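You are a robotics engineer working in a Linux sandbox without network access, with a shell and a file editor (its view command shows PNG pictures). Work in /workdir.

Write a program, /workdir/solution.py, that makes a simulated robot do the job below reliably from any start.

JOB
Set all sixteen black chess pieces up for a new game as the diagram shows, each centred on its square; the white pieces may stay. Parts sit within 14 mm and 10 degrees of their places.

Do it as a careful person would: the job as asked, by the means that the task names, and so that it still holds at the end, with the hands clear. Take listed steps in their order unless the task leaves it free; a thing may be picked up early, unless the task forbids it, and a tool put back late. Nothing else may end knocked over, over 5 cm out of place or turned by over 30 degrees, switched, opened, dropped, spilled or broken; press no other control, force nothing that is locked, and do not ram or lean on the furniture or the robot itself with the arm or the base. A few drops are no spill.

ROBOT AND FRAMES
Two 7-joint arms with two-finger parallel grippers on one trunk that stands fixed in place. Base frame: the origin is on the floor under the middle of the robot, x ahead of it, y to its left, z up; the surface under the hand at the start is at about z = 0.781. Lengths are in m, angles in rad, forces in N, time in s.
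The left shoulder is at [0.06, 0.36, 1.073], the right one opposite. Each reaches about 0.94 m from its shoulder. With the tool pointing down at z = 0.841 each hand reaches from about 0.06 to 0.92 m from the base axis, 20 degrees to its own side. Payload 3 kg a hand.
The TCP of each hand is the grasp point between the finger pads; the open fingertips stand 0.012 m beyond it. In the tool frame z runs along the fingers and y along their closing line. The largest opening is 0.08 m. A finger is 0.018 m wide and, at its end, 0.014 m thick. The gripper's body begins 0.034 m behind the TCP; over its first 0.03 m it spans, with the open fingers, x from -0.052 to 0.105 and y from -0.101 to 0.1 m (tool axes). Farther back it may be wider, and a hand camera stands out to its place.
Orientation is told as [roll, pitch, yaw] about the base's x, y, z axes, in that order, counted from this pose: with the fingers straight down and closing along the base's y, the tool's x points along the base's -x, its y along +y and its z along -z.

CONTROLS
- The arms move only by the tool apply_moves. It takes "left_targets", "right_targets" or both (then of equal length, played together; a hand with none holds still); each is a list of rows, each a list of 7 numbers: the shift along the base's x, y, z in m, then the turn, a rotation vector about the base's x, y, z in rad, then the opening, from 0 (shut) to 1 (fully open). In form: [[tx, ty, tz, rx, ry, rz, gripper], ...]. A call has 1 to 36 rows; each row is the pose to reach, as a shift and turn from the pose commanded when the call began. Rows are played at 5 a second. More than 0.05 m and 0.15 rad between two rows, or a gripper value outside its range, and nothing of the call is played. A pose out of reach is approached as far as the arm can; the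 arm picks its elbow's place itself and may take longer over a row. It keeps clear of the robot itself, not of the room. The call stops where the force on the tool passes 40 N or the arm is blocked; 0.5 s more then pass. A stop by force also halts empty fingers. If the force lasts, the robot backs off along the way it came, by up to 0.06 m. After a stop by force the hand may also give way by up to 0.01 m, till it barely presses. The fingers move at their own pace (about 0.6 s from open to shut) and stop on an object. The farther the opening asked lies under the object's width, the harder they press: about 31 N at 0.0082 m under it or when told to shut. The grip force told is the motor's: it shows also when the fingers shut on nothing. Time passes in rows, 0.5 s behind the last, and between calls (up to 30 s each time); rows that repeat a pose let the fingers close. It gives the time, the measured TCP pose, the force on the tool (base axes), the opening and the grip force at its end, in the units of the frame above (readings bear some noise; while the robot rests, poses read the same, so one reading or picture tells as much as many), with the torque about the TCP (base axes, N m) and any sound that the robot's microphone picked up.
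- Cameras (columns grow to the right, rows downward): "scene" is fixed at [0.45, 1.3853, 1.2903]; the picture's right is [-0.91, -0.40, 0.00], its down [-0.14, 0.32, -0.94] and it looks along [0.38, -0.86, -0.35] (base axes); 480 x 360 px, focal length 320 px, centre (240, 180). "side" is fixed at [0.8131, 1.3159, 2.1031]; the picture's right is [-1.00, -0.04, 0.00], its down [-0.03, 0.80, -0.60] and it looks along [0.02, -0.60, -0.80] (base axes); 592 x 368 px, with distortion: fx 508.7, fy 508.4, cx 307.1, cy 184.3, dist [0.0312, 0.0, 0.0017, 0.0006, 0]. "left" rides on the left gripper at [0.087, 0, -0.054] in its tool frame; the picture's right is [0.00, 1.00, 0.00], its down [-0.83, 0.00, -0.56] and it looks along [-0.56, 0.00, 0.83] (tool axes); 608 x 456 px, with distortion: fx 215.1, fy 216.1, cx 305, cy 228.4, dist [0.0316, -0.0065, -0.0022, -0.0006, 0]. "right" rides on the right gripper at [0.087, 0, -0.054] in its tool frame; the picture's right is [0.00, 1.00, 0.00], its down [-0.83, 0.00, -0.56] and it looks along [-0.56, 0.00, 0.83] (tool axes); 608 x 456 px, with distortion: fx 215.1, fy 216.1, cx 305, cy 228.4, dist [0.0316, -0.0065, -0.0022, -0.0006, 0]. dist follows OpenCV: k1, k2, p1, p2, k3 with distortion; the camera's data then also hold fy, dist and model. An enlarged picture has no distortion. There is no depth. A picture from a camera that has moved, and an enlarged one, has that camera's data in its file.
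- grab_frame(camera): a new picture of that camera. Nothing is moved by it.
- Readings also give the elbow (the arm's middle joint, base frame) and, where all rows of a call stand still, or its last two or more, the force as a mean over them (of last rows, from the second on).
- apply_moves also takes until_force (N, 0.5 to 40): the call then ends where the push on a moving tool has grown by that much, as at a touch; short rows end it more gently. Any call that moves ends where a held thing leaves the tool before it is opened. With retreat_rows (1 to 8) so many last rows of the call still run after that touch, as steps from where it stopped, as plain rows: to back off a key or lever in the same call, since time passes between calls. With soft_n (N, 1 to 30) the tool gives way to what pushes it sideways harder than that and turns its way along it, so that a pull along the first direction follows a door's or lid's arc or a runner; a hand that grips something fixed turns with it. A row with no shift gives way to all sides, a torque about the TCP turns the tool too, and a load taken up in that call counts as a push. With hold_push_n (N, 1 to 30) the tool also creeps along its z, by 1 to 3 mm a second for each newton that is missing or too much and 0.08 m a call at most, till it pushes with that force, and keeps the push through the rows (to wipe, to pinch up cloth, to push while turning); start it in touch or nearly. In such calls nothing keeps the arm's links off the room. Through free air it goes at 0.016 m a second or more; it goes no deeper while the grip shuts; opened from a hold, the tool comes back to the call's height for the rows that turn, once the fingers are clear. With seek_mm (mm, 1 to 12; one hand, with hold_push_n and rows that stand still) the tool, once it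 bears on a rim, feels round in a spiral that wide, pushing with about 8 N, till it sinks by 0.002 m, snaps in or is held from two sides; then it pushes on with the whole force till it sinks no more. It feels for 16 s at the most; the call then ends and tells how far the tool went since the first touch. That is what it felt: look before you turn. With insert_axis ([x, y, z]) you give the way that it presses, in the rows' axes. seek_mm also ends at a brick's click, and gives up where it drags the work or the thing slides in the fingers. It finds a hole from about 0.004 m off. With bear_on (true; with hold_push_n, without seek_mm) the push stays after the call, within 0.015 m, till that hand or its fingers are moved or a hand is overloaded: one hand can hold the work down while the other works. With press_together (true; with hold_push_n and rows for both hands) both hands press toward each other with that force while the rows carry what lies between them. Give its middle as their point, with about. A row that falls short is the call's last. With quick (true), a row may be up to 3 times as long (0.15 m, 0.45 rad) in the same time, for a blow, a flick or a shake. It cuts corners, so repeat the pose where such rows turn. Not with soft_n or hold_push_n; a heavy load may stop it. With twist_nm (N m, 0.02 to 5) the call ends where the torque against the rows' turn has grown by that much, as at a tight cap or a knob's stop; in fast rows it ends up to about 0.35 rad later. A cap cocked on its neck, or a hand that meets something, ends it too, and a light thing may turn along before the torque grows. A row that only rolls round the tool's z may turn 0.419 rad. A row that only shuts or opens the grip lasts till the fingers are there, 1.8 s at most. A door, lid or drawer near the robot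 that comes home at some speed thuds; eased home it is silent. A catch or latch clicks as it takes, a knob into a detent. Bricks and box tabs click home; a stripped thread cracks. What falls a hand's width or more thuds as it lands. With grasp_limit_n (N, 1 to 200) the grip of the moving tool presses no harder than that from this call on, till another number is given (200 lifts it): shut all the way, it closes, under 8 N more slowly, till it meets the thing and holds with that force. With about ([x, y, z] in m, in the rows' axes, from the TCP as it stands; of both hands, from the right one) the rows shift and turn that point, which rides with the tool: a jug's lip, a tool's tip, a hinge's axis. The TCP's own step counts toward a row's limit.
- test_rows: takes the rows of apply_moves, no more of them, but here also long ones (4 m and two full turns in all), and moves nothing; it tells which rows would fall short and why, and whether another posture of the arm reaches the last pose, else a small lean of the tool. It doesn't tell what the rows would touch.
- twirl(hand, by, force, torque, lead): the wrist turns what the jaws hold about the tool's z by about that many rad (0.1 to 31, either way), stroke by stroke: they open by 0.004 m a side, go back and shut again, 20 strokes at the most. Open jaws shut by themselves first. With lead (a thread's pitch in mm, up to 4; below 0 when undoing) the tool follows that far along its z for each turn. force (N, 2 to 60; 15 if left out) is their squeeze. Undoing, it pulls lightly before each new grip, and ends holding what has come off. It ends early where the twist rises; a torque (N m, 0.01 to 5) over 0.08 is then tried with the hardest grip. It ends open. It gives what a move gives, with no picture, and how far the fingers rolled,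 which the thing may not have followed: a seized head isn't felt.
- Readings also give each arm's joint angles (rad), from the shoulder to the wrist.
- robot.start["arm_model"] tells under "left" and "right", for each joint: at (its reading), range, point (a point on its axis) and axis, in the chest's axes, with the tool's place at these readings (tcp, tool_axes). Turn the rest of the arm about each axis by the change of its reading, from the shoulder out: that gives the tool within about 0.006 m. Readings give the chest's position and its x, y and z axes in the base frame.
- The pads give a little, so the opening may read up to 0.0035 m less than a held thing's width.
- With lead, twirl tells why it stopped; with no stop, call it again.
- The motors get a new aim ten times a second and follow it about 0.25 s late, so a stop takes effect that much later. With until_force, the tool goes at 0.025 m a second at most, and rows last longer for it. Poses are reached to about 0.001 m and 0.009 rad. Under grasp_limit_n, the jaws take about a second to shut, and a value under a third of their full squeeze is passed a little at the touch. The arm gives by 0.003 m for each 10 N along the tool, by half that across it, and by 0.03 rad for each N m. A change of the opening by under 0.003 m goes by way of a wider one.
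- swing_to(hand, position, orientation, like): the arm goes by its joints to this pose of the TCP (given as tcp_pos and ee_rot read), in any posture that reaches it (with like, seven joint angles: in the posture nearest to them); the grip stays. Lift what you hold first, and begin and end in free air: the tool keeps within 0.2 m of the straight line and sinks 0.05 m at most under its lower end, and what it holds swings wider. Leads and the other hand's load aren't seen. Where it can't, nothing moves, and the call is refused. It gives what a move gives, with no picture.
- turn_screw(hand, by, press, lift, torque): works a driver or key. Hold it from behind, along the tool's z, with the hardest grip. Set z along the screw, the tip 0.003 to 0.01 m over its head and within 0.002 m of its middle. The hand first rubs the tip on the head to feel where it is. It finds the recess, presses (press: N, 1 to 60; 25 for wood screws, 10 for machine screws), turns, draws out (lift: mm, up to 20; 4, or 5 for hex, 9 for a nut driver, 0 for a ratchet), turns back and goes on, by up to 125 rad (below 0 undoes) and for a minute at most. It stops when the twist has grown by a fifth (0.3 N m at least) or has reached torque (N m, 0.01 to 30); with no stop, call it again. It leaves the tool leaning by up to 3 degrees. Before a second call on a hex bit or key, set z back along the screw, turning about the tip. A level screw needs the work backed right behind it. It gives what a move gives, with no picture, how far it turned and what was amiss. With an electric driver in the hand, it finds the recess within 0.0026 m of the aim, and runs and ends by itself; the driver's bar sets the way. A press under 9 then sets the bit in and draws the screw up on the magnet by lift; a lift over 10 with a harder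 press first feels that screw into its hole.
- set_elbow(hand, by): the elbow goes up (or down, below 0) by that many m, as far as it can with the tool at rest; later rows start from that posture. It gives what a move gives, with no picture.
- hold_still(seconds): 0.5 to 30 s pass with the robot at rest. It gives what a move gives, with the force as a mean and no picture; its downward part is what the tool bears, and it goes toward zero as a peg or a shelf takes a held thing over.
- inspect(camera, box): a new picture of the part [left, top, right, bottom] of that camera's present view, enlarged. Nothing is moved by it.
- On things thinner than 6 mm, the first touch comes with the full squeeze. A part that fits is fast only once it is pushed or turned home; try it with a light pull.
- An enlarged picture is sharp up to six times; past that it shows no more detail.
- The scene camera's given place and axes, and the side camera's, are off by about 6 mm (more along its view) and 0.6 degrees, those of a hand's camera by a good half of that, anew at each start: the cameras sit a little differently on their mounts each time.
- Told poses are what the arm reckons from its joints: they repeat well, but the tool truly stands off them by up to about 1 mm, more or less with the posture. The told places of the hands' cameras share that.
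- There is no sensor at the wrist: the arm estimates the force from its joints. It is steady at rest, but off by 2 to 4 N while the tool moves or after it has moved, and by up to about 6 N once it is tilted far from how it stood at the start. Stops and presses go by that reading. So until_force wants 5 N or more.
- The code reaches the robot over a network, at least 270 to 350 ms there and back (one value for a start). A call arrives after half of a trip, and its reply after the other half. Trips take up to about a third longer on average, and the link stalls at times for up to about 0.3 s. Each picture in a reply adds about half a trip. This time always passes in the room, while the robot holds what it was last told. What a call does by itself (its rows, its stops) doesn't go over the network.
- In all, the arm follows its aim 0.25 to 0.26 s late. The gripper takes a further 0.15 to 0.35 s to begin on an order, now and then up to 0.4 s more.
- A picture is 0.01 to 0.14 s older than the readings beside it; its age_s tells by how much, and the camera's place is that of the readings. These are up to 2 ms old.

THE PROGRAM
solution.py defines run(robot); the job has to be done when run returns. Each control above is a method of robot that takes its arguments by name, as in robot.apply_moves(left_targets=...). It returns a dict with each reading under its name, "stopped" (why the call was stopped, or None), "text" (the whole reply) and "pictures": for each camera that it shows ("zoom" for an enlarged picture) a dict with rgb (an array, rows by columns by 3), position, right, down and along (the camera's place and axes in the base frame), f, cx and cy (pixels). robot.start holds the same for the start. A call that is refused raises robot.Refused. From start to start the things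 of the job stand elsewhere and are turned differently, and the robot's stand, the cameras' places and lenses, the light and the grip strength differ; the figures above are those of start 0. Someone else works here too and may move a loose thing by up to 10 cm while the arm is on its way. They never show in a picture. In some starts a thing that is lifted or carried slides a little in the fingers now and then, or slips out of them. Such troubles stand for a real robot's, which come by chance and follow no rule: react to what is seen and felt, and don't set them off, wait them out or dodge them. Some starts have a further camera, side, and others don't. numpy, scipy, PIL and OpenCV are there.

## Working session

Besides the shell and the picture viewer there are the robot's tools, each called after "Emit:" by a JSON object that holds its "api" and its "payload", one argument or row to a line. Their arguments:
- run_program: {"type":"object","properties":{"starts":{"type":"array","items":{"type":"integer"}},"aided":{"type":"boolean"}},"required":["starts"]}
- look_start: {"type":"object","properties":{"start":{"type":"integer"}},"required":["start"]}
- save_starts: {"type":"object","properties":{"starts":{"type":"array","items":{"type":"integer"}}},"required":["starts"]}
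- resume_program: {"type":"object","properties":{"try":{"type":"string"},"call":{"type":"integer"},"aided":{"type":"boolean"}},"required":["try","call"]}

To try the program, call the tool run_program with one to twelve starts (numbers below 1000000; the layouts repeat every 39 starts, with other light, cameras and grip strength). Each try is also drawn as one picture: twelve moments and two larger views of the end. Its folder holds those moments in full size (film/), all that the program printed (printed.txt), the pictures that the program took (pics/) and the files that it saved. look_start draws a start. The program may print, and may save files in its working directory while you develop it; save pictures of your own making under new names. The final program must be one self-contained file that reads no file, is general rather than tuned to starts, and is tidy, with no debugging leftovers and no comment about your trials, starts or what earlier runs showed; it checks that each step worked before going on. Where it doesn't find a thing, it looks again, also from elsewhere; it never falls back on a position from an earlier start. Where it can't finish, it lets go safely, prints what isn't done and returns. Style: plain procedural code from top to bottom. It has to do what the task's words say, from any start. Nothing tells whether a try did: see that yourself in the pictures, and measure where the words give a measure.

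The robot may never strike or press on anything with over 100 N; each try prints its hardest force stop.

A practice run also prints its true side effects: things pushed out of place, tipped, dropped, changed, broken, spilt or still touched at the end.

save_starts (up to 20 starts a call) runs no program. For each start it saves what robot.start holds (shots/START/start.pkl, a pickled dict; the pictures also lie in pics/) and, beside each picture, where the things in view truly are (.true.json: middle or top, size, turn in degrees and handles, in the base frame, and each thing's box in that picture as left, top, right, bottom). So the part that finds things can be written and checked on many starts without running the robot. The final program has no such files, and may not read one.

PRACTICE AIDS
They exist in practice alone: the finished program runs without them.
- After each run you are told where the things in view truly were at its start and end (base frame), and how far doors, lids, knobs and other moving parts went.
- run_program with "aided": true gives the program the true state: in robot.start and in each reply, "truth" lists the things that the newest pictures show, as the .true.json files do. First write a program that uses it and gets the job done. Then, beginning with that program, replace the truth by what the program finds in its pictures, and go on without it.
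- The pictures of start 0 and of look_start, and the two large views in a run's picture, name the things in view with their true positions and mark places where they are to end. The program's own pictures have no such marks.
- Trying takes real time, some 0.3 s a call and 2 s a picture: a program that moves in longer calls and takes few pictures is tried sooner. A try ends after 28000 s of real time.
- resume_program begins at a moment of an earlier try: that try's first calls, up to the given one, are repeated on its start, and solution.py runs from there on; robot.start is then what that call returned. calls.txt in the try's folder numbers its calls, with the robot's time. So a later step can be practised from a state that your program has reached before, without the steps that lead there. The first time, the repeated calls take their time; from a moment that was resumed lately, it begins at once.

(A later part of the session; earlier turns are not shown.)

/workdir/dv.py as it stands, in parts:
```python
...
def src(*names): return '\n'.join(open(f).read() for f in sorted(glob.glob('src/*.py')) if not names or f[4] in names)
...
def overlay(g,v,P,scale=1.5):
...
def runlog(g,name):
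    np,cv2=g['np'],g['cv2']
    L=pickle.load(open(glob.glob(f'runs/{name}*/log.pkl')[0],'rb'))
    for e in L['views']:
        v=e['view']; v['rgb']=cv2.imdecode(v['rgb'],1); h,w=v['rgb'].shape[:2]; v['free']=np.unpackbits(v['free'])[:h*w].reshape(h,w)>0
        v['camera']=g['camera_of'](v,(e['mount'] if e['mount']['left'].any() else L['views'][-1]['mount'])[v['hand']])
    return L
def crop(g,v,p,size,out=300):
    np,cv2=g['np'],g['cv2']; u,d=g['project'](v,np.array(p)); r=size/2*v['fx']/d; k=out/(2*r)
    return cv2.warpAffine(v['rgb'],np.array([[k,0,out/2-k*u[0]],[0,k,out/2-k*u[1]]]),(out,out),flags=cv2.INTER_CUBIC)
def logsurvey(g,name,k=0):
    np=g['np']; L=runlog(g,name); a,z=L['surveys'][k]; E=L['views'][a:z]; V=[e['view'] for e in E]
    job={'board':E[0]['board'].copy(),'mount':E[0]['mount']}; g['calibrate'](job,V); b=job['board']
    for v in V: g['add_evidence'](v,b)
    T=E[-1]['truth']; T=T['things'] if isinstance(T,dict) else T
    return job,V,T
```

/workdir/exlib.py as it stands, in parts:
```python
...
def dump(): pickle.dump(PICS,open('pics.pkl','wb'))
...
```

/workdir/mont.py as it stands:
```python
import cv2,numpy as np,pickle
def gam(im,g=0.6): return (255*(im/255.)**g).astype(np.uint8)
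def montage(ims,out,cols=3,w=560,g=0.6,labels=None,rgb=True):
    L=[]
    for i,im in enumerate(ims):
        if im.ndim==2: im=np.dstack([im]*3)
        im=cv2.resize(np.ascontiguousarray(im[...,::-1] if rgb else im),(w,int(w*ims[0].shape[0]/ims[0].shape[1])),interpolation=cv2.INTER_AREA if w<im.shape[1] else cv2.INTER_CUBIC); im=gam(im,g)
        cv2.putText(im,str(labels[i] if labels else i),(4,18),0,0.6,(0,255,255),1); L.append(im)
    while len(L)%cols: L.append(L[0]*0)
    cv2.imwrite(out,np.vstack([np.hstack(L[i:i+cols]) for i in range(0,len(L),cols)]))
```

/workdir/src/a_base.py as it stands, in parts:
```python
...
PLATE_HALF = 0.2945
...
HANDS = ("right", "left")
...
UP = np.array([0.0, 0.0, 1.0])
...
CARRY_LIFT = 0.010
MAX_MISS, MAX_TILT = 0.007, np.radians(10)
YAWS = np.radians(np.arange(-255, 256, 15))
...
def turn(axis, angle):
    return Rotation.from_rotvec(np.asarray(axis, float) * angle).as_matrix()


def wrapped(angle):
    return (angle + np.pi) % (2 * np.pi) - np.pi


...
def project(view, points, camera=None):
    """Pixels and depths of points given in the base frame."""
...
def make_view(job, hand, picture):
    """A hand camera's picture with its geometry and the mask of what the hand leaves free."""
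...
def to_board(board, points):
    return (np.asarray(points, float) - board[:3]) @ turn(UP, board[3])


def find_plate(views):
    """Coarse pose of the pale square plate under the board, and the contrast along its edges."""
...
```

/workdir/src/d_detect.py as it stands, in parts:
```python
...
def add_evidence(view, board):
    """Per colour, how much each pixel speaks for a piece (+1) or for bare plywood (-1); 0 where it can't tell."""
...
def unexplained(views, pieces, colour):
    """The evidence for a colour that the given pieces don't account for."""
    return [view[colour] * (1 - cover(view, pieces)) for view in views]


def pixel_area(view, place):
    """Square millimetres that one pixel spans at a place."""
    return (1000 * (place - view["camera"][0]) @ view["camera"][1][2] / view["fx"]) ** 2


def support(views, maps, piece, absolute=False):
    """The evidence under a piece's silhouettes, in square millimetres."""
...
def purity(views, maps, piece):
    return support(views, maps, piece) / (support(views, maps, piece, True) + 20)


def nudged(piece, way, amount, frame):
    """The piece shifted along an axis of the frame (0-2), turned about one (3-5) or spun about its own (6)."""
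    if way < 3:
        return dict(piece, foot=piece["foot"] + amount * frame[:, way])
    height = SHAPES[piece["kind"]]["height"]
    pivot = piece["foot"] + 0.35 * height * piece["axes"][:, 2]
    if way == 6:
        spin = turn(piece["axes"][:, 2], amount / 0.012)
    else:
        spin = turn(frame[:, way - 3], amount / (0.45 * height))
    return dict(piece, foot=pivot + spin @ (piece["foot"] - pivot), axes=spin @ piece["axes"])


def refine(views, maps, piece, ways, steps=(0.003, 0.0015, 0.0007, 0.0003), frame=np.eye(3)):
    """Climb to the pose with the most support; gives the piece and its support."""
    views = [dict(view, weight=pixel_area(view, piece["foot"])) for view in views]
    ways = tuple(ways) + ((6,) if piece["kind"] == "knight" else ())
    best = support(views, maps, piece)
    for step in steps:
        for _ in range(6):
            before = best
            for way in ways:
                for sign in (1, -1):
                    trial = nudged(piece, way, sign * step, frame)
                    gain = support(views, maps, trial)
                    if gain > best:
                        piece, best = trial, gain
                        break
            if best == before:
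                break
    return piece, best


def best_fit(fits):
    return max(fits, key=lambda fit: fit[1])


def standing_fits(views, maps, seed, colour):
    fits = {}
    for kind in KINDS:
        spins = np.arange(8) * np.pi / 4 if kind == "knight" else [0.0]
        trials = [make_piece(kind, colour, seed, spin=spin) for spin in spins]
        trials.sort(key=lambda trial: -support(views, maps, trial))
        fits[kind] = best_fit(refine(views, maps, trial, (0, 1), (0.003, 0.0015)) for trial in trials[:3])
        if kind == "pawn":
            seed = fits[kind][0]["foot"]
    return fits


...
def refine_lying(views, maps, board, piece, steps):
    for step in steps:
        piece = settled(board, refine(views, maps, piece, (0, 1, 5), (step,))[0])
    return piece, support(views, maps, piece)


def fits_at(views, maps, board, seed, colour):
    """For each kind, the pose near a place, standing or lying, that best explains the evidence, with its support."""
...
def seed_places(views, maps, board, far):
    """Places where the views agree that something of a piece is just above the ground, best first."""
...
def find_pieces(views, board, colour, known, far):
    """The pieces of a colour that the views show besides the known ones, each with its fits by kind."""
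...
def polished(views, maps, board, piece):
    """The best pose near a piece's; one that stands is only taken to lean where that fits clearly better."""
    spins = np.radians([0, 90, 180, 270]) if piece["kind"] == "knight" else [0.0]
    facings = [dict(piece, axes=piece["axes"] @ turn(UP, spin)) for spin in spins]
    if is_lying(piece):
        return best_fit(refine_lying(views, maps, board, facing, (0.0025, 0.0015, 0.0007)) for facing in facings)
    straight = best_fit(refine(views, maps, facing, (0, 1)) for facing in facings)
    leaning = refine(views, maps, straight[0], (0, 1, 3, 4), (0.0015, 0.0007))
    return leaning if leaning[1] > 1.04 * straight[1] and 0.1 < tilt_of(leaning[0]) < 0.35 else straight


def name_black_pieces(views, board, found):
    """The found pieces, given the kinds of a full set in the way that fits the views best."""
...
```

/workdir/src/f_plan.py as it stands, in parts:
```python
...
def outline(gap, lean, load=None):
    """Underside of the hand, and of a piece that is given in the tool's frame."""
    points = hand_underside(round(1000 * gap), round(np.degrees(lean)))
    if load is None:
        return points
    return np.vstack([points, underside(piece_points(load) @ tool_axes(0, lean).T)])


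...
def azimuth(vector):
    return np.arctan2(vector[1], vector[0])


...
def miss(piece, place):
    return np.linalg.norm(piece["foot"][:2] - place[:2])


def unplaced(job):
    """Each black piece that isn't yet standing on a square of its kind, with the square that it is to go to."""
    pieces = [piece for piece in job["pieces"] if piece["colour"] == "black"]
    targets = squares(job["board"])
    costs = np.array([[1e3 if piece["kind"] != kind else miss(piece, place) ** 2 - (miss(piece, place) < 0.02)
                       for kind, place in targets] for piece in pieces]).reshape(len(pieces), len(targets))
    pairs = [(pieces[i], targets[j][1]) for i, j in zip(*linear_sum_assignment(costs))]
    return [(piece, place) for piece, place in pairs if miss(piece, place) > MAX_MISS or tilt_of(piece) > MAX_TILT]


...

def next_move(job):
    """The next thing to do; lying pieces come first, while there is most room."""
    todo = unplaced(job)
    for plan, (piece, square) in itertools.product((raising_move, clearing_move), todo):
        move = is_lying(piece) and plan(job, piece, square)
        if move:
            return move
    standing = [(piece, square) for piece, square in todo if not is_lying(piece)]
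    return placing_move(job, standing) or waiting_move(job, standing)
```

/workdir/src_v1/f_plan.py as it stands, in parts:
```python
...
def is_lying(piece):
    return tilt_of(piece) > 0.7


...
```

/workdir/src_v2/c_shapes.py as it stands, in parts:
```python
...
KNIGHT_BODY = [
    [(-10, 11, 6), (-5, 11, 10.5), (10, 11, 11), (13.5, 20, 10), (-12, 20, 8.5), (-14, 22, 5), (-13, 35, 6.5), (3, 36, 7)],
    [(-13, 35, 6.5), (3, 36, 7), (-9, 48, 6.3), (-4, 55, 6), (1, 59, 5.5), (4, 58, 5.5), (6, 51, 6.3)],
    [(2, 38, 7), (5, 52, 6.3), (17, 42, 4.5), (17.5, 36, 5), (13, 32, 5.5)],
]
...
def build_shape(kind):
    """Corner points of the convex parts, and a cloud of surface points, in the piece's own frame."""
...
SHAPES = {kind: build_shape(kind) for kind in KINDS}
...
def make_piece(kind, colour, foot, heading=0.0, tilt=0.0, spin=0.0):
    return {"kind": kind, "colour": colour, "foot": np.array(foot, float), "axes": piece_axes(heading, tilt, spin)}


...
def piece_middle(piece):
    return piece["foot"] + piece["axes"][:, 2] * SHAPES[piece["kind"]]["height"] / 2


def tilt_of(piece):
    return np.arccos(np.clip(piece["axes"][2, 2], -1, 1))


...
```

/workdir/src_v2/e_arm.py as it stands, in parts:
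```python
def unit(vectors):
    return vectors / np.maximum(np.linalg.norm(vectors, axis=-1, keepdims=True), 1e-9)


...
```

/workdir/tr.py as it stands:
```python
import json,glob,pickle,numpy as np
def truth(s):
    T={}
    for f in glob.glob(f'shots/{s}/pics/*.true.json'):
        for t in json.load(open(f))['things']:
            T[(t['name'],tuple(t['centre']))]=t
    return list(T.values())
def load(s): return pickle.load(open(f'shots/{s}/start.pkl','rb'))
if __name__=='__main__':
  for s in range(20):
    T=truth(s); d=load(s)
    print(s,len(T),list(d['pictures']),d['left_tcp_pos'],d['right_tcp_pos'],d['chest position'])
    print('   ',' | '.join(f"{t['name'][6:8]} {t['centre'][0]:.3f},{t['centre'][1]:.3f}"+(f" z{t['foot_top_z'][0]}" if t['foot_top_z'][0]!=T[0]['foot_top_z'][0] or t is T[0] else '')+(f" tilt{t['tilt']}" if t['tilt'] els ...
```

```bash
cd /workdir && sed -i "s#glob.glob(f'runs/{name}\*/log.pkl')\[0\]#f'runs/{name}/log.pkl'#" dv.py && cat > q3.py <<'E'
from dv import *
exec(src('a','b','c','d','e','f'))
np.set_printoptions(suppress=True,linewidth=200,precision=3)
job,V,T=logsurvey(globals(),'009_start20'); b=job['board']
F=find_pieces(V,b,'black',[],PLATE_HALF); P=[p for p,_ in F]
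maps=unexplained(V,P,'black'); c=np.array([0.719,-0.312,0.791])
print([t for t in T if np.linalg.norm(np.array(t['centre'])-c)<0.03], b)
for seed in seed_places(V,maps,b,PLATE_HALF):
    if np.linalg.norm(seed-c)<0.04:
        pr=make_piece('pawn','black',seed); fits=fits_at(V,maps,b,seed,'black'); p,g=best_fit(fits.values())
        print(to_board(b,seed)*1000,support(V,maps,pr,True),purity(V,maps,pr),p['kind'],g,purity(V,maps,p),to_board(b,p['foot'])*1000,tilt_of(p))
pr=make_piece('pawn','black',c); print(support(V,maps,pr),purity(V,maps,pr)); pr,g=refine(V,maps,pr,(0,1)); print(to_board(b,pr['foot']),g,purity(V,maps,pr))
print([(p['kind'],(to_board(b,p['foot'])*1000).round().tolist(),round(tilt_of(p),1)) for p in P if np.linalg.norm(p['foot']-c)<0.1])
ims=[]
for v,m in zip(V,maps):
    ims.append(crop(globals(),dict(v,rgb=overlay(globals(),v,P+[pr],1)),c,0.13)); 
for v,m in zip(V,maps):
    ims.append(crop(globals(),dict(v,rgb=np.dstack([((1-m)*127).astype(np.uint8)]*3)),c,0.13))
montage(ims,'v/a.png',cols=8,w=200,g=1)
E
python q3.py; python - <<'E'
from dv import *
from tr import load
exec(src('a','b'))
for s in [0,5,1000,1001,20002,20003,300004,300005,777777,999999]:
    d=load(s); T=truth(s); job={'reading':d,'mount':{h:np.zeros(6) for h in HANDS}}
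    c,b=find_plate([make_view(job,h,d['pictures'][h]) for h in HANDS])
    print(s,s%39,round(c,2),b.round(3),sorted({t['foot_top_z'][0] for t in T}),d['chest position'],list(d['pictures']),d['left_tcp_pos'],d['right_tcp_pos'])
C=[]
for s in range(40):
    d=load(s); job={'reading':d,'mount':{h:np.zeros(6) for h in HANDS}}
    c,b=find_plate([make_view(job,h,d['pictures'][h]) for h in HANDS]); C.append((round(c,2),round(b[0],2),round(b[1],2),round(np.degrees(b[3]))))
print([tuple(map(float,c)) for c in C])
E
```

```text
[{'name': 'black pawn', 'centre': [0.719, -0.312, 0.813], 'size': [0.025, 0.025, 0.044], 'yaw': -36.0, 'tilt': 0, 'foot_top_z': [0.791, 0.835]}] [ 0.8   -0.099  0.791 -0.002]
[ -80.5 -216.5  -10. ] 1876.0053812099636 -0.2522009500650449 pawn 870.615685841782 0.6748193422173406 [ -82.014 -210.503    0.   ] 0.0
752.4235097338529 0.6524675894960249
[-0.082 -0.211  0.   ] 938.1275812990118 0.7635765345808765
[('knight', [-89.0, -128.0, 0.0], np.float64(0.0)), ('pawn', [-15.0, -158.0, 0.0], np.float64(0.0)), ('queen', [-42.0, -246.0, 6.0], np.float64(1.5))]
0 0 0.35 [0.809 0.054 0.791 0.   ] [0.791] [0.0001, 0.0, 1.073] ['scene', 'right', 'left', 'side'] [0.4794, 0.2672, 1.0874] [0.6209, -0.1964, 1.0134]
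5 5 0.38 [0.797 0.102 0.791 0.   ] [0.771, 0.773, 0.791] [0.0, 0.0001, 1.073] ['scene', 'right', 'left', 'side'] [0.5187, 0.3277, 1.0543] [0.5044, -0.1557, 1.0838]
1000 25 0.35 [0.797 0.    0.791 0.   ] [0.751, 0.771, 0.774, 0.791] [0.0, -0.0, 1.073] ['scene', 'right', 'left', 'side'] [0.5169, 0.2289, 1.0413] [0.4588, -0.2294, 1.0693]
1001 26 0.28 [ 0.8   -0.003  0.791  0.   ] [0.765, 0.79, 0.791] [0.0001, 0.0, 1.0729] ['scene', 'right', 'left', 'side'] [0.498, 0.1389, 1.1174] [0.5695, -0.3269, 1.0854]
20002 34 0.43 [0.8   0.003 0.791 0.   ] [0.79, 0.791] [-0.0001, 0.0002, 1.073] ['scene', 'right', 'left', 'side'] [0.5964, 0.214, 1.0697] [0.6314, -0.2341, 1.0725]
20003 35 0.35 [0.794 0.003 0.791 0.   ] [0.79, 0.791] [0.0001, -0.0002, 1.0731] ['scene', 'right', 'left', 'side'] [0.569, 0.1965, 1.0978] [0.5471, -0.2667, 1.087]
300004 16 0.38 [0.803 0.003 0.791 0.   ] [0.791] [0.0, 0.0, 1.0731] ['scene', 'right', 'left', 'side'] [0.6539, 0.2137, 1.1075] [0.4634, -0.2308, 1.0716]
300005 17 0.37 [0.8   0.045 0.791 0.   ] [0.769, 0.773, 0.791] [0.0001, 0.0001, 1.0731] ['scene', 'right', 'left', 'side'] [0.5718, 0.2342, 1.0529] [0.5075, -0.2265, 1.0185]
777777 0 0.33 [0.803 0.051 0.791 0.   ] [0.791] [0.0, -0.0001, 1.073] ['scene', 'right', 'left', 'side'] [0.6158, 0.2821, 1.0168] [0.4823, -0.2195, 1.0769]
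999999 0 0.34 [0.8   0.048 0.791 0.017] [0.791] [0.0, 0.0001, 1.073] ['scene', 'right', 'left', 'side'] [0.632, 0.2622, 1.0795] [0.4951, -0.1445, 1.0614]
[(0.35, 0.81, 0.05, 0.0), (0.34, 0.8, -0.0, 0.0), (0.4, 0.8, -0.0, 0.0), (0.38, 0.79, -0.0, 0.0), (0.43, 0.8, 0.1, 0.0), (0.38, 0.8, 0.1, 0.0), (0.36, 0.79, 0.09, 0.0), (0.45, 0.8, -0.0, 0.0), (0.39, 0.85, 0.05, 0.0), (0.45, 0.8, 0.05, 0.0), (0.43, 0.8, -0.05, 0.0), (0.46, 0.8, 0.1, 0.0), (0.39, 0.8, 0.0, 0.0), (0.4, 0.8, 0.0, 0.0), (0.45, 0.8, -0.0, 0.0), (0.39, 0.8, 0.05, 0.0), (0.33, 0.8, 0.0, 0.0), (0.4, 0.8, 0.05, 0.0), (0.36, 0.79, -0.05, 0.0), (0.39, 0.8, -0.0, 0.0), (0.35, 0.8, -0.1, 0.0), (0.31, 0.79, 0.0, 0.0), (0.35, 0.8, 0.05, 0.0), (0.33, 0.8, -0.1, 0.0), (0.47, 0.8, 0.1, 0.0), (0.35, 0.81, -0.0, 0.0), (0.45, 0.8, 0.0, 0.0), (0.33, 0.81, -0.0, -1.0), (0.41, 0.8, -0.0, 0.0), (0.39, 0.8, -0.0, 0.0), (0.41, 0.8, -0.0, 0.0), (0.39, 0.8, 0.0, 0.0), (0.45, 0.8, 0.0, 0.0), (0.36, 0.8, 0.0, 0.0), (0.42, 0.8, -0.0, 0.0), (0.26, 0.81, 0.0, 0.0), (0.44, 0.8, -0.0, 0.0), (0.31, 0.8, 0.09, 0.0), (0.36, 0.8, -0.05, 0.0), (0.4, 0.79, 0.05, 0.0)]
```

View /workdir/v/a.png

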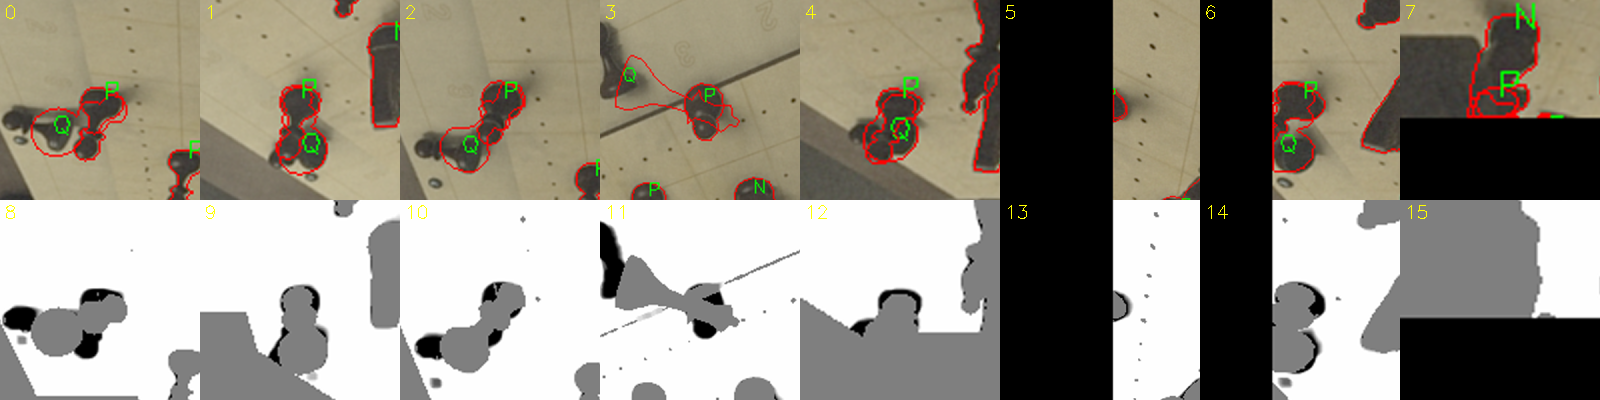

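```bash
cd /workdir && cat > ed.py <<'E'
def sub(f,a,b):
    f='src/'+[n for n in __import__('os').listdir('src') if n[0]==f][0] if len(f)==1 else f
    s=open(f).read(); assert s.count(a)==1,(f,a,s.count(a)); open(f,'w').write(s.replace(a,b))
E
python - <<'E'
from ed import sub
sub('d','''            piece, gain = best_fit(fits.values())
''','''            piece, gain = max(fits.values(), key=lambda fit: fit[1] * abs(purity(views, maps, fit[0])))
''')
sub('d','''    """The found pieces, given the kinds of a full set in the way that fits the views best."""''','''    """The found pieces and their fits, given the kinds of a full set in the way that suits the views best."""''')
sub('d','''        fits.append({kind: polished(views, maps, board, piece) if gain > 0.6 * top else (piece, support(views, maps, piece))
                     for kind, (piece, gain) in rough.items()})
''','''        fits.append({kind: polished(views, maps, board, piece) if gain > 0.6 * top
                     else (piece, support(views, maps, piece)) for kind, (piece, gain) in rough.items()})
''')
sub('d','''    return [fits[i][slots[j]][0] for i, j in zip(*linear_sum_assignment(gains, maximize=True))]
''','''    return [(fits[i][slots[j]][0], fits[i]) for i, j in zip(*linear_sum_assignment(gains, maximize=True))]


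def find_black_pieces(views, board):
    """The black pieces in the views; naming them can uncover one that a wrong shape had hidden."""
    found = []
    for _ in range(3):
        more = find_pieces(views, board, "black", [piece for piece, _ in found], PLATE_HALF)
        if not more:
            break
        found = name_black_pieces(views, board, found + more)
    return [piece for piece, _ in found]
''')
sub('g','''name_black_pieces(views, board, find_pieces(views, board, "black", [], PLATE_HALF))''','find_black_pieces(views, board)')
E
cat > q2.py <<'E'
from dv import *
exec(src('a','b','c','d','e','f'))
np.set_printoptions(suppress=True,linewidth=200,precision=3)
def cmp(P,T):
    out=[]; worst=0
    for t in T:
        d=[np.linalg.norm(piece_middle(p)-t['centre']) for p in P]; p=P[int(np.argmin(d))]; e=min(d)*1000; tl=np.degrees(tilt_of(p))
        dy=(np.degrees(azimuth(p['axes'][:,0]))-t['yaw']+180)%360-180
        if p['kind']!=t['name'][6:] or e>5.5 or abs(tl-t['tilt'])>8: out.append(f"BAD {t['name'][6:]}->{p['kind']} e{e:.1f} tilt{t['tilt']}/{tl:.0f}")
        elif p['kind']=='knight' and t['tilt']<30: out.append(f"{dy:.0f}")
        else: worst=max(worst,e)
    return f'n{len(P)} worst {worst:.1f} '+' | '.join(out)
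if __name__=='__main__':
  for name in sys.argv[1:]:
    job,V,T=logsurvey(globals(),name); b=job['board']; t=time.time()
    P=find_black_pieces(V,b)
    print(name,cmp(P,T or truth(int(name.split('start')[1])%39)),round(time.time()-t))
E
(python q2.py $(cd runs; ls -d 009_*) &  python q2.py $(cd runs; ls -d 008_*); wait)
```

```text
008_start22 n16 worst 3.2 -4 | 2 8
008_start23 n16 worst 3.8 0 7
008_start25 n16 worst 2.8 7 | 6 10
008_start7 n16 worst 2.7 5 | 5 8
009_start1 n16 worst 2.1 20 | -4 8
009_start13 n16 worst 3.7 -7 7
009_start2 n16 worst 2.2 -4 | -6 9
009_start20 n16 worst 4.0 6 | -8 8
009_start24 n16 worst 1.8 3 | -4 7
009_start26 n16 worst 2.6 3 | -11 7
009_start30 n16 worst 2.7 13 | -11 8
009_start37 n16 worst 2.2 9 | -7 7
009_start5 n16 worst 4.6 2 | -9 7
009_start6 n16 worst 3.0 -8 | -5 7
```

```bash
cd /workdir && cat > q4.py <<'E'
from dv import *
exec(src('a','b','c','d','e','f'))
np.set_printoptions(suppress=True,linewidth=200,precision=3)
D=[]
for name in sorted(glob.glob('runs/009_*')):
    name=name[5:]; L=runlog(globals(),name)
    for i,e in enumerate(L['views']):
        T=e['truth']; T=T['things'] if isinstance(T,dict) else T
        if not T or not e['pieces']: continue
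        v=e['view']; added=False
        for t in T:
            if 'knight' not in t['name'] or t['tilt']>3: continue
            c=np.array(t['centre']); u,d=project(v,c)
            if d>0.2 or d<0.05 or not(60<u[0]<v['free'].shape[1]-60 and 60<u[1]<v['free'].shape[0]-60): continue
            p=min(e['pieces'],key=lambda p:np.linalg.norm(piece_middle(p)-c))
            if p['kind']!='knight' or np.linalg.norm(piece_middle(p)-c)>0.008: continue
            if not added: add_evidence(v,e['board']); added=True
            m=unexplained([v],[o for o in e['pieces'] if o is not p],'black')[0]
            k=make_piece('knight','black',p['foot'],spin=np.radians(t['yaw']))
            if support([v],[np.abs(m)],k)<0.93*support([v],[np.ones_like(m)],k): continue
            D.append(dict(view={a:v[a] for a in ('camera','fx','fy','cx','cy','dist','free','rgb')},map=m.astype(np.float16),piece=k,true=t,name=name,i=i))
print(len(D)); pickle.dump(D,open('/tmp/kn.pkl','wb'))
ims=[];lab=[]
def rel(d): 
    r=d['view']['camera'][0]-d['piece']['foot']; return (np.degrees(azimuth(r))-d['true']['yaw']+180)%360-180, np.degrees(np.arcsin(unit(r)[2]))
D.sort(key=lambda d:rel(d)[0])
for d in D[::max(1,len(D)//24)][:24]:
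    v=d['view']; k=d['piece']; k,_=refine([v],[d['map'].astype(np.float32)],dict(k,kind='knight'),(0,1)); k=dict(k,axes=d['piece']['axes'])
    ims.append(crop(globals(),dict(v,rgb=overlay(globals(),v,[k],1)),piece_middle(k),0.085)); lab.append('%.0f %.0f'%rel(d))
montage(ims,'v/a.png',cols=6,w=280,g=1,labels=lab)
E
python q4.py
```

```text
17
```

View /workdir/v/a.png

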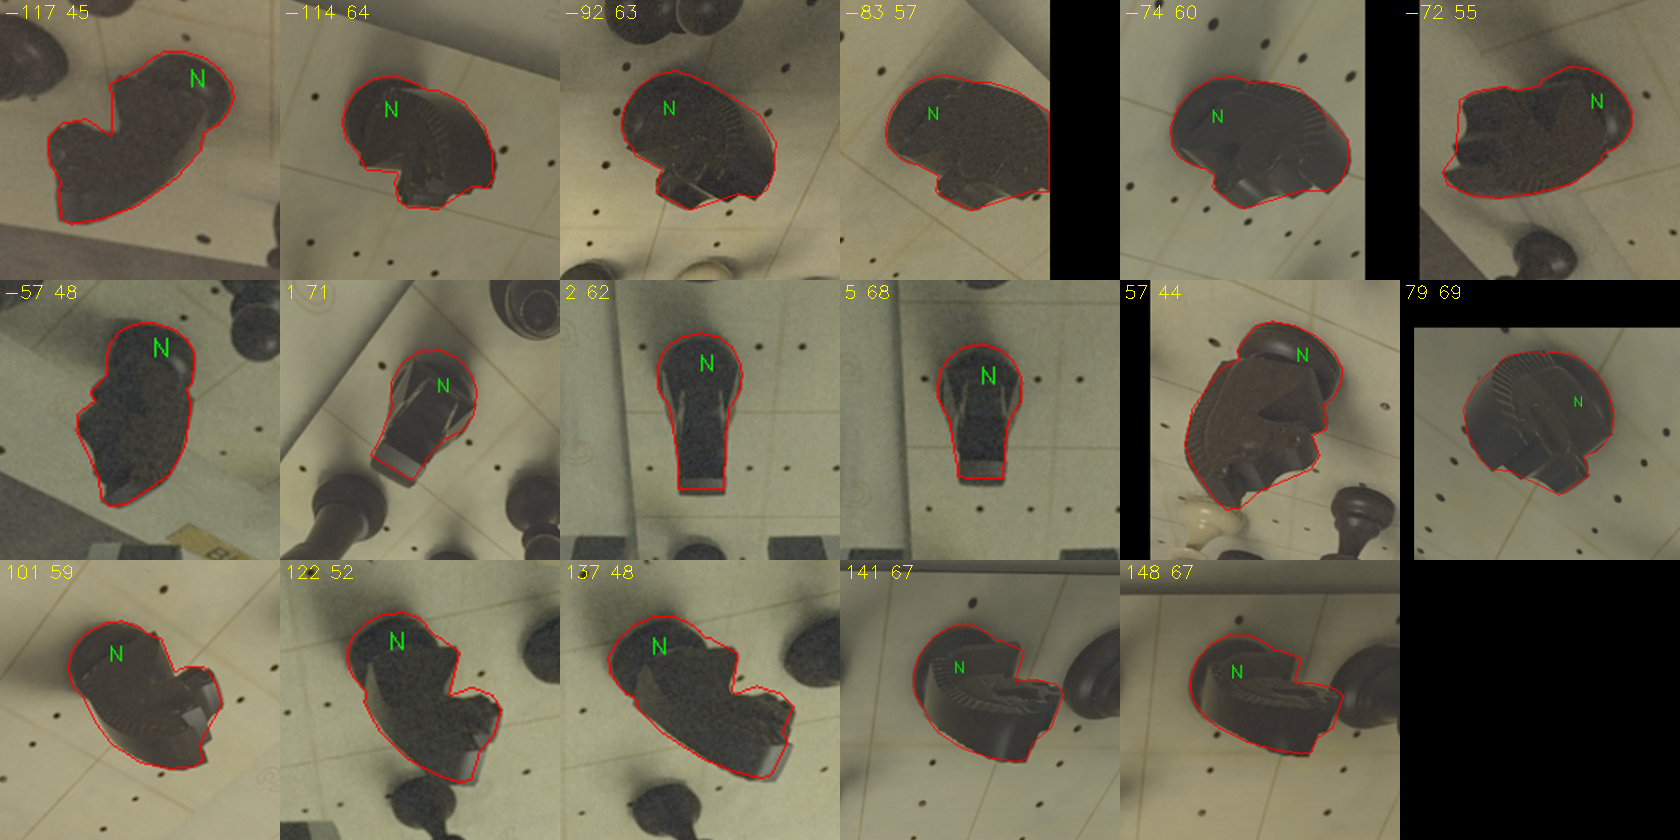

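```bash
cd /workdir && cat > q5.py <<'E'
from dv import *
exec(src('a','b','c','d','e','f'))
import os
np.set_printoptions(suppress=True,linewidth=200,precision=3)
if not os.path.exists('/tmp/kn2.pkl'):
  D=[]
  for name in sorted(glob.glob('runs/009_*')+glob.glob('runs/008_*')):
    name=name[5:]; L=runlog(globals(),name)
    for k in {0,len(L['surveys'])-1}:
        job,V,T=logsurvey(globals(),name,k); b=job['board']
        if not T: continue
        P=find_black_pieces(V,b)
        for t in T:
            if 'knight' in t['name'] and t['tilt']<3:
                p=min(P,key=lambda p:np.linalg.norm(piece_middle(p)-t['centre']))
                M=unexplained(V,[o for o in P if o is not p],'black')
                D.append(dict(V=[{a:v[a] for a in ('camera','fx','fy','cx','cy','dist','free')} for v in V],M=[m.astype(np.float16) for m in M],p=p,t=t,b=b))
  pickle.dump(D,open('/tmp/kn2.pkl','wb'))
D=pickle.load(open('/tmp/kn2.pkl','rb')); print(len(D))
def err(p,t): return (np.degrees(azimuth(p['axes'][:,0]))-t['yaw']+180)%360-180
def rep(n,E): E=np.array(E); print(n,'rms %.1f max %.0f'%(np.sqrt((E**2).mean()),abs(E).max()),E.round().astype(int).tolist())
rep('now',[err(d['p'],d['t']) for d in D])
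def scan(V,M,p):
    V=[dict(v,weight=pixel_area(v,p['foot'])) for v in V]; A=np.radians(np.arange(-36,37,6)); G=[]
    for a in A:
        q=dict(p,axes=p['axes']@turn(UP,a),kind='knight'); best=support(V,M,q)
        for st in (0.001,0.0005):
            for w in (0,1):
                for s in (1,-1):
                    r=nudged(q,w,s*st,np.eye(3)); g=support(V,M,r)
                    if g>best: q,best=r,g
        G.append(best)
    return A,np.array(G)
for k in (1,3,5):
    R=[];R2=[];R3=[]
    for d in D:
        M=[m.astype(np.float32) for m in d['M']]
        M=[np.where(m==0,0,cv2.erode(np.where(m==0,1,m).astype(np.float32),np.ones((k,k)))).astype(np.float32) for m in M]
        R.append(err(refine(d['V'],M,d['p'],(0,1))[0],d['t']))
        A,G=scan(d['V'],M,d['p']); w=np.exp((G/G.max()-1)/0.02); R2.append(err(d['p'],d['t'])+np.degrees((w*A).sum()/w.sum()))
    rep(f'erode{k}',R); rep(f' centroid{k}',R2)
E
python q5.py
```

```text
54
now rms 7.6 max 20 [-4, 2, -10, 7, 0, -11, 7, 7, 6, 6, 8, 5, 5, -6, 6, 20, -4, -11, 9, -7, -4, 5, -4, -6, -8, 8, 6, -8, 6, -6, 3, -4, -7, 6, 3, -11, -10, 10, 13, -11, -8, 7, 9, -7, -10, 6, 2, -9, -6, 5, -8, -5, -6, 5]
erode1 rms 7.5 max 20 [3, 2, -10, 7, 0, -10, 7, 7, 6, 6, 8, 5, 1, -6, 6, 20, -4, -11, 9, -7, -5, 5, -4, -6, -8, 8, 6, -8, 7, -6, 3, -4, -7, 6, 3, -11, -10, 10, 13, -11, -8, 7, 9, -7, -10, 6, 2, -9, -6, 5, -8, -5, -6, 5]
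 centroid1 rms 8.0 max 20 [0, 0, -9, 9, 1, -12, 9, 7, 8, 7, 7, 5, 1, -8, 7, 20, -5, -11, 11, -4, -7, 7, -2, -7, -7, 7, 5, -5, 5, -5, 4, -2, -8, 8, -1, -13, -10, 10, 14, -12, -9, 8, 8, -7, -11, 9, 1, -6, -7, 6, -10, -6, -6, 7]
erode3 rms 14.4 max 30 [-24, 2, -14, 17, 0, -18, 16, 11, 13, 12, 17, 12, 1, -13, 10, 28, -4, -11, 14, -7, -15, 12, -18, -15, -15, 11, 9, -8, 9, -10, 3, -4, -17, 13, -25, -13, -15, 12, 19, -11, -12, 12, 16, -17, -16, 12, 4, -9, -15, 14, -30, -20, -16, 11]
 centroid3 rms 14.7 max 31 [-22, 0, -16, 15, 2, -19, 17, 10, 16, 11, 15, 7, -6, -15, 13, 31, -6, -15, 15, -8, -17, 13, -17, -10, -16, 14, 9, -8, 9, -8, -9, -3, -18, 16, -14, -18, -18, 14, 20, -17, -16, 13, 12, -13, -17, 15, -2, -10, -16, 15, -28, -19, -18, 14]
erode5 rms 26.2 max 75 [-61, 2, -19, 18, 2, -23, 21, 12, 20, 12, 22, 12, -40, -20, 16, 46, -4, -18, 18, -14, -25, 19, -68, -17, -18, 19, 14, -8, 13, -13, -75, -4, -21, 20, -47, -32, -22, 21, 24, -19, -19, 14, 23, -21, -21, 17, 2, -9, -17, 22, -30, -27, -27, 21]
 centroid5 rms 20.8 max 40 [-38, -1, -20, 20, 2, -24, 23, 11, 22, 12, 21, -6, -19, -21, 18, 40, -6, -18, 18, -11, -24, 18, -34, -14, -22, 19, 11, -10, 11, -10, -29, -5, -23, 22, -29, -25, -24, 19, 25, -23, -22, 16, 12, -18, -24, 20, -2, -14, -22, 21, -34, -27, -29, 20]
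```

```bash
cd /workdir && python - <<'E'
s=open('q5.py').read()
s=s[:s.index('for k in (1,3,5)')]+'''
for k in (3,5):
    R=[]
    for d in D:
        M=[m.astype(np.float32) for m in d['M']]
        M=[np.where(m==0,0,cv2.dilate(np.where(m==0,-1,m).astype(np.float32),np.ones((k,k)))).astype(np.float32) for m in M]
        R.append(err(refine(d['V'],M,d['p'],(0,1))[0],d['t']))
    rep(f'dilate{k}',R)
import copy
base=copy.deepcopy(KNIGHT_BODY)
for dx,dt in ((0.5,0),(1,0),(1.5,0),(1,-0.5),(1,0.5),(2,0)):
    KNIGHT_BODY[:]=[[(x-dx*np.sign(x)*(abs(x)>8),h,t-dt) for x,h,t in b] for b in base]; SHAPES['knight']=build_shape('knight')
    rep(f'shrink {dx} {dt}',[err(refine(d['V'],[m.astype(np.float32) for m in d['M']],d['p'],(0,1))[0],d['t']) for d in D])
'''
open('q6.py','w').write(s)
E
python q6.py | cut -c1-200
```

```text
54
now rms 7.6 max 20 [-4, 2, -10, 7, 0, -11, 7, 7, 6, 6, 8, 5, 5, -6, 6, 20, -4, -11, 9, -7, -4, 5, -4, -6, -8, 8, 6, -8, 6, -6, 3, -4, -7, 6, 3, -11, -10, 10, 13, -11, -8, 7, 9, -7, -10, 6, 2, -9, -6, 
dilate3 rms 4.0 max 12 [0, 2, -3, 3, 0, -4, 0, 0, -1, 1, 0, -6, 8, -2, -4, 12, -4, -7, 3, -1, 1, -2, 4, -5, 0, -4, 1, -1, 2, -1, 5, -1, -2, -1, 3, -11, -2, 3, 6, -9, -2, 0, 5, -7, -3, 0, -1, -1, 3, -3
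dilate5 rms 6.5 max 22 [3, 5, 1, -4, 4, 0, -11, -2, -5, -4, -3, -11, 12, 3, -8, 5, -1, -4, -7, 0, 7, -9, 7, -3, 7, -10, -5, 2, -5, 1, 5, 1, 5, -8, 7, 0, 1, -4, -5, -4, 3, -9, -2, -3, 1, -8, 22, 5, 8, 
shrink 0.5 0 rms 6.8 max 17 [3, 2, -5, 7, 0, -10, 6, 7, 6, 6, 9, 4, 1, -6, 1, 17, -4, -11, 9, -4, -4, 4, -4, -4, -8, 5, 6, -7, 7, -6, 2, -4, -7, 5, 3, -11, -10, 9, 13, -8, -8, 7, 9, -7, -10, 6, 2, -8,
shrink 1 0 rms 6.5 max 20 [3, 0, -6, 7, 0, -9, 5, 7, 6, 6, 8, -2, 1, -4, 3, 20, -4, -6, 4, -4, 0, 2, -4, -8, -4, 5, 7, -7, 4, -6, 0, -4, -3, 4, 3, -11, -6, 8, 13, -9, -8, 4, 8, -7, -9, 6, 4, -8, -4, 0
shrink 1.5 0 rms 5.8 max 17 [3, 3, -3, 7, 0, -8, 2, 7, 6, 6, 8, -2, 1, -4, 1, 17, -6, -9, 7, -4, -4, 2, -4, -3, -4, 0, 7, -6, 4, -6, 5, -4, -3, 1, -3, -9, -4, 8, 11, -7, -5, 5, 8, -5, -9, 6, 4, -5, -1
shrink 1 -0.5 rms 8.3 max 20 [7, 0, -10, 7, 0, -10, 9, 8, 10, 8, 8, 5, -1, -9, 10, 20, -4, -11, 9, -4, -7, 10, -4, -11, -8, 6, 6, -7, 6, -6, 3, -4, -7, 10, -7, -11, -11, 10, 13, -11, -8, 7, 10, -5, -9
shrink 1 0.5 rms 4.2 max 12 [3, 3, -5, 2, 0, -3, -1, 5, 6, 6, 3, 2, 0, -1, -1, 12, -4, -5, 3, -2, 0, -2, -4, -8, -2, -3, 4, -5, 6, -6, 3, -1, -1, 0, -4, 0, -2, 6, 9, -6, -4, 2, 6, -3, -7, 2, 4, -3, 0,
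shrink 2 0 rms 5.4 max 11 [3, 3, -3, 6, 0, -6, 0, 7, 5, 9, 8, -1, 0, -4, 3, 9, -4, -5, 4, -3, 0, 3, -4, -3, -4, 0, 7, -5, 6, -6, 3, -4, -3, 4, 7, -8, -4, 8, 11, -11, -8, 5, 9, -7, -8, 1, 2, -3, -1, 1,
```

```bash
cd /workdir && python - <<'E'
from ed import sub
sub('d','''def nudged(piece, way, amount, frame):
    """The piece shifted along an axis of the frame (0-2), turned about one (3-5) or spun about its own (6)."""
    if way < 3:
        return dict(piece, foot=piece["foot"] + amount * frame[:, way])''','''def nudged(piece, way, amount):
    """The piece shifted along a base axis (0-2), turned about one (3-5) or spun about its own (6)."""
    if way < 3:
        return dict(piece, foot=piece["foot"] + amount * np.eye(3)[way])''')
sub('d','turn(frame[:, way - 3], amount','turn(np.eye(3)[way - 3], amount')
sub('d',''', steps=(0.003, 0.0015, 0.0007, 0.0003), frame=np.eye(3)):''',''', steps=(0.003, 0.0015, 0.0007, 0.0003)):''')
sub('d','''    ways = tuple(ways) + ((6,) if piece["kind"] == "knight" else ())
''','''    ways = [way for way in ways if way != 6 or piece["kind"] == "knight"]
''')
sub('d','nudged(piece, way, sign * step, frame)','nudged(piece, way, sign * step)')
sub('d','refine(views, maps, trial, (0, 1), (0.003, 0.0015))','refine(views, maps, trial, (0, 1, 6), (0.003, 0.0015))')
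sub('d','(0, 1, 5), (step,)','(0, 1, 5, 6), (step,)')
sub('d','refine(views, maps, facing, (0, 1))','refine(views, maps, facing, (0, 1, 6))')
sub('d','(0, 1, 3, 4), (0.0015','(0, 1, 3, 4, 6), (0.0015')
sub('d','''        found = name_black_pieces(views, board, found + more)
    return [piece for piece, _ in found]
''','''        found = name_black_pieces(views, board, found + more)
    pieces = [piece for piece, _ in found]
    for piece in pieces:
        if piece["kind"] == "knight" and not is_lying(piece):
            piece.update(with_facing(views, [other for other in pieces if other is not piece], piece))
    return pieces
''')
sub('d','''def find_black_pieces(''','''def with_facing(views, neighbours, knight):
    """A knight with its facing refined; the evidence is widened first, as highlights eat into its outline."""
    maps = [np.where(evidence == 0, 0, cv2.dilate(np.where(evidence == 0, -1, evidence), np.ones((3, 3))))
            for evidence in unexplained(views, neighbours, "black")]
    return refine(views, maps, knight, (0, 1, 6))[0]


def find_black_pieces(''')
sub('a','MAX_MISS, MAX_TILT = 0.007, np.radians(10)','MAX_MISS, MAX_TILT, MAX_TURN = 0.007, np.radians(10), np.radians(15)')
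sub('f','''    return [(piece, place) for piece, place in pairs if miss(piece, place) > MAX_MISS or tilt_of(piece) > MAX_TILT]
''','''    return [(piece, place) for piece, place in pairs if not sits_well(job, piece, place)]
''')
sub('f','''def unplaced(job):''','''def sits_well(job, piece, square):
    """Whether a piece stands straight on the middle of a square, and a knight faces left."""
    facing = abs(wrapped(azimuth(piece["axes"][:, 0]) - job["board"][3] - np.pi / 2))
    return miss(piece, square) < MAX_MISS and tilt_of(piece) < MAX_TILT and (piece["kind"] != "knight" or facing < MAX_TURN)


def unplaced(job):''')
sub('f','''def next_move(job):
    """The next thing to do; lying pieces come first, while there is most room."""
    todo = unplaced(job)
''','''def move_among(job, todo):
    """The next thing to do for some pieces; lying ones come first, while there is most room."""
''')
s=open('src/f_plan.py').read()+'''

def next_move(job):
    """The next thing to do; a piece that has given trouble several times waits till the others are done."""
    todo = unplaced(job)
    easy = [(piece, square) for piece, square in todo
            if sum(miss(piece, pose) < 0.06 for _, pose in job["failures"]) < 3]
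    return move_among(job, easy) or len(easy) < len(todo) and move_among(job, todo)
'''
open('src/f_plan.py','w').write(s)
E
(python q2.py $(cd runs; ls -d 009_*) &  python q2.py $(cd runs; ls -d 008_*); wait)
```

```text
008_start22 n16 worst 3.2 -0 | 2 9
008_start23 n16 worst 3.8 0 8
008_start25 n16 worst 2.8 -0 | -1 11
008_start7 n16 worst 2.7 -6 | 8 9
009_start1 n16 worst 2.1 12 | -4 12
009_start13 n16 worst 3.7 -1 8
009_start2 n16 worst 2.2 4 | -5 10
009_start20 n16 worst 4.0 1 | -1 9
009_start24 n16 worst 1.8 5 | -1 7
009_start26 n16 worst 2.6 3 | -11 8
009_start30 n16 worst 2.7 6 | -9 9
009_start37 n16 worst 2.2 5 | -7 8
009_start5 n16 worst 4.6 -1 | -1 8
009_start6 n16 worst 3.0 -1 | 2 8
```

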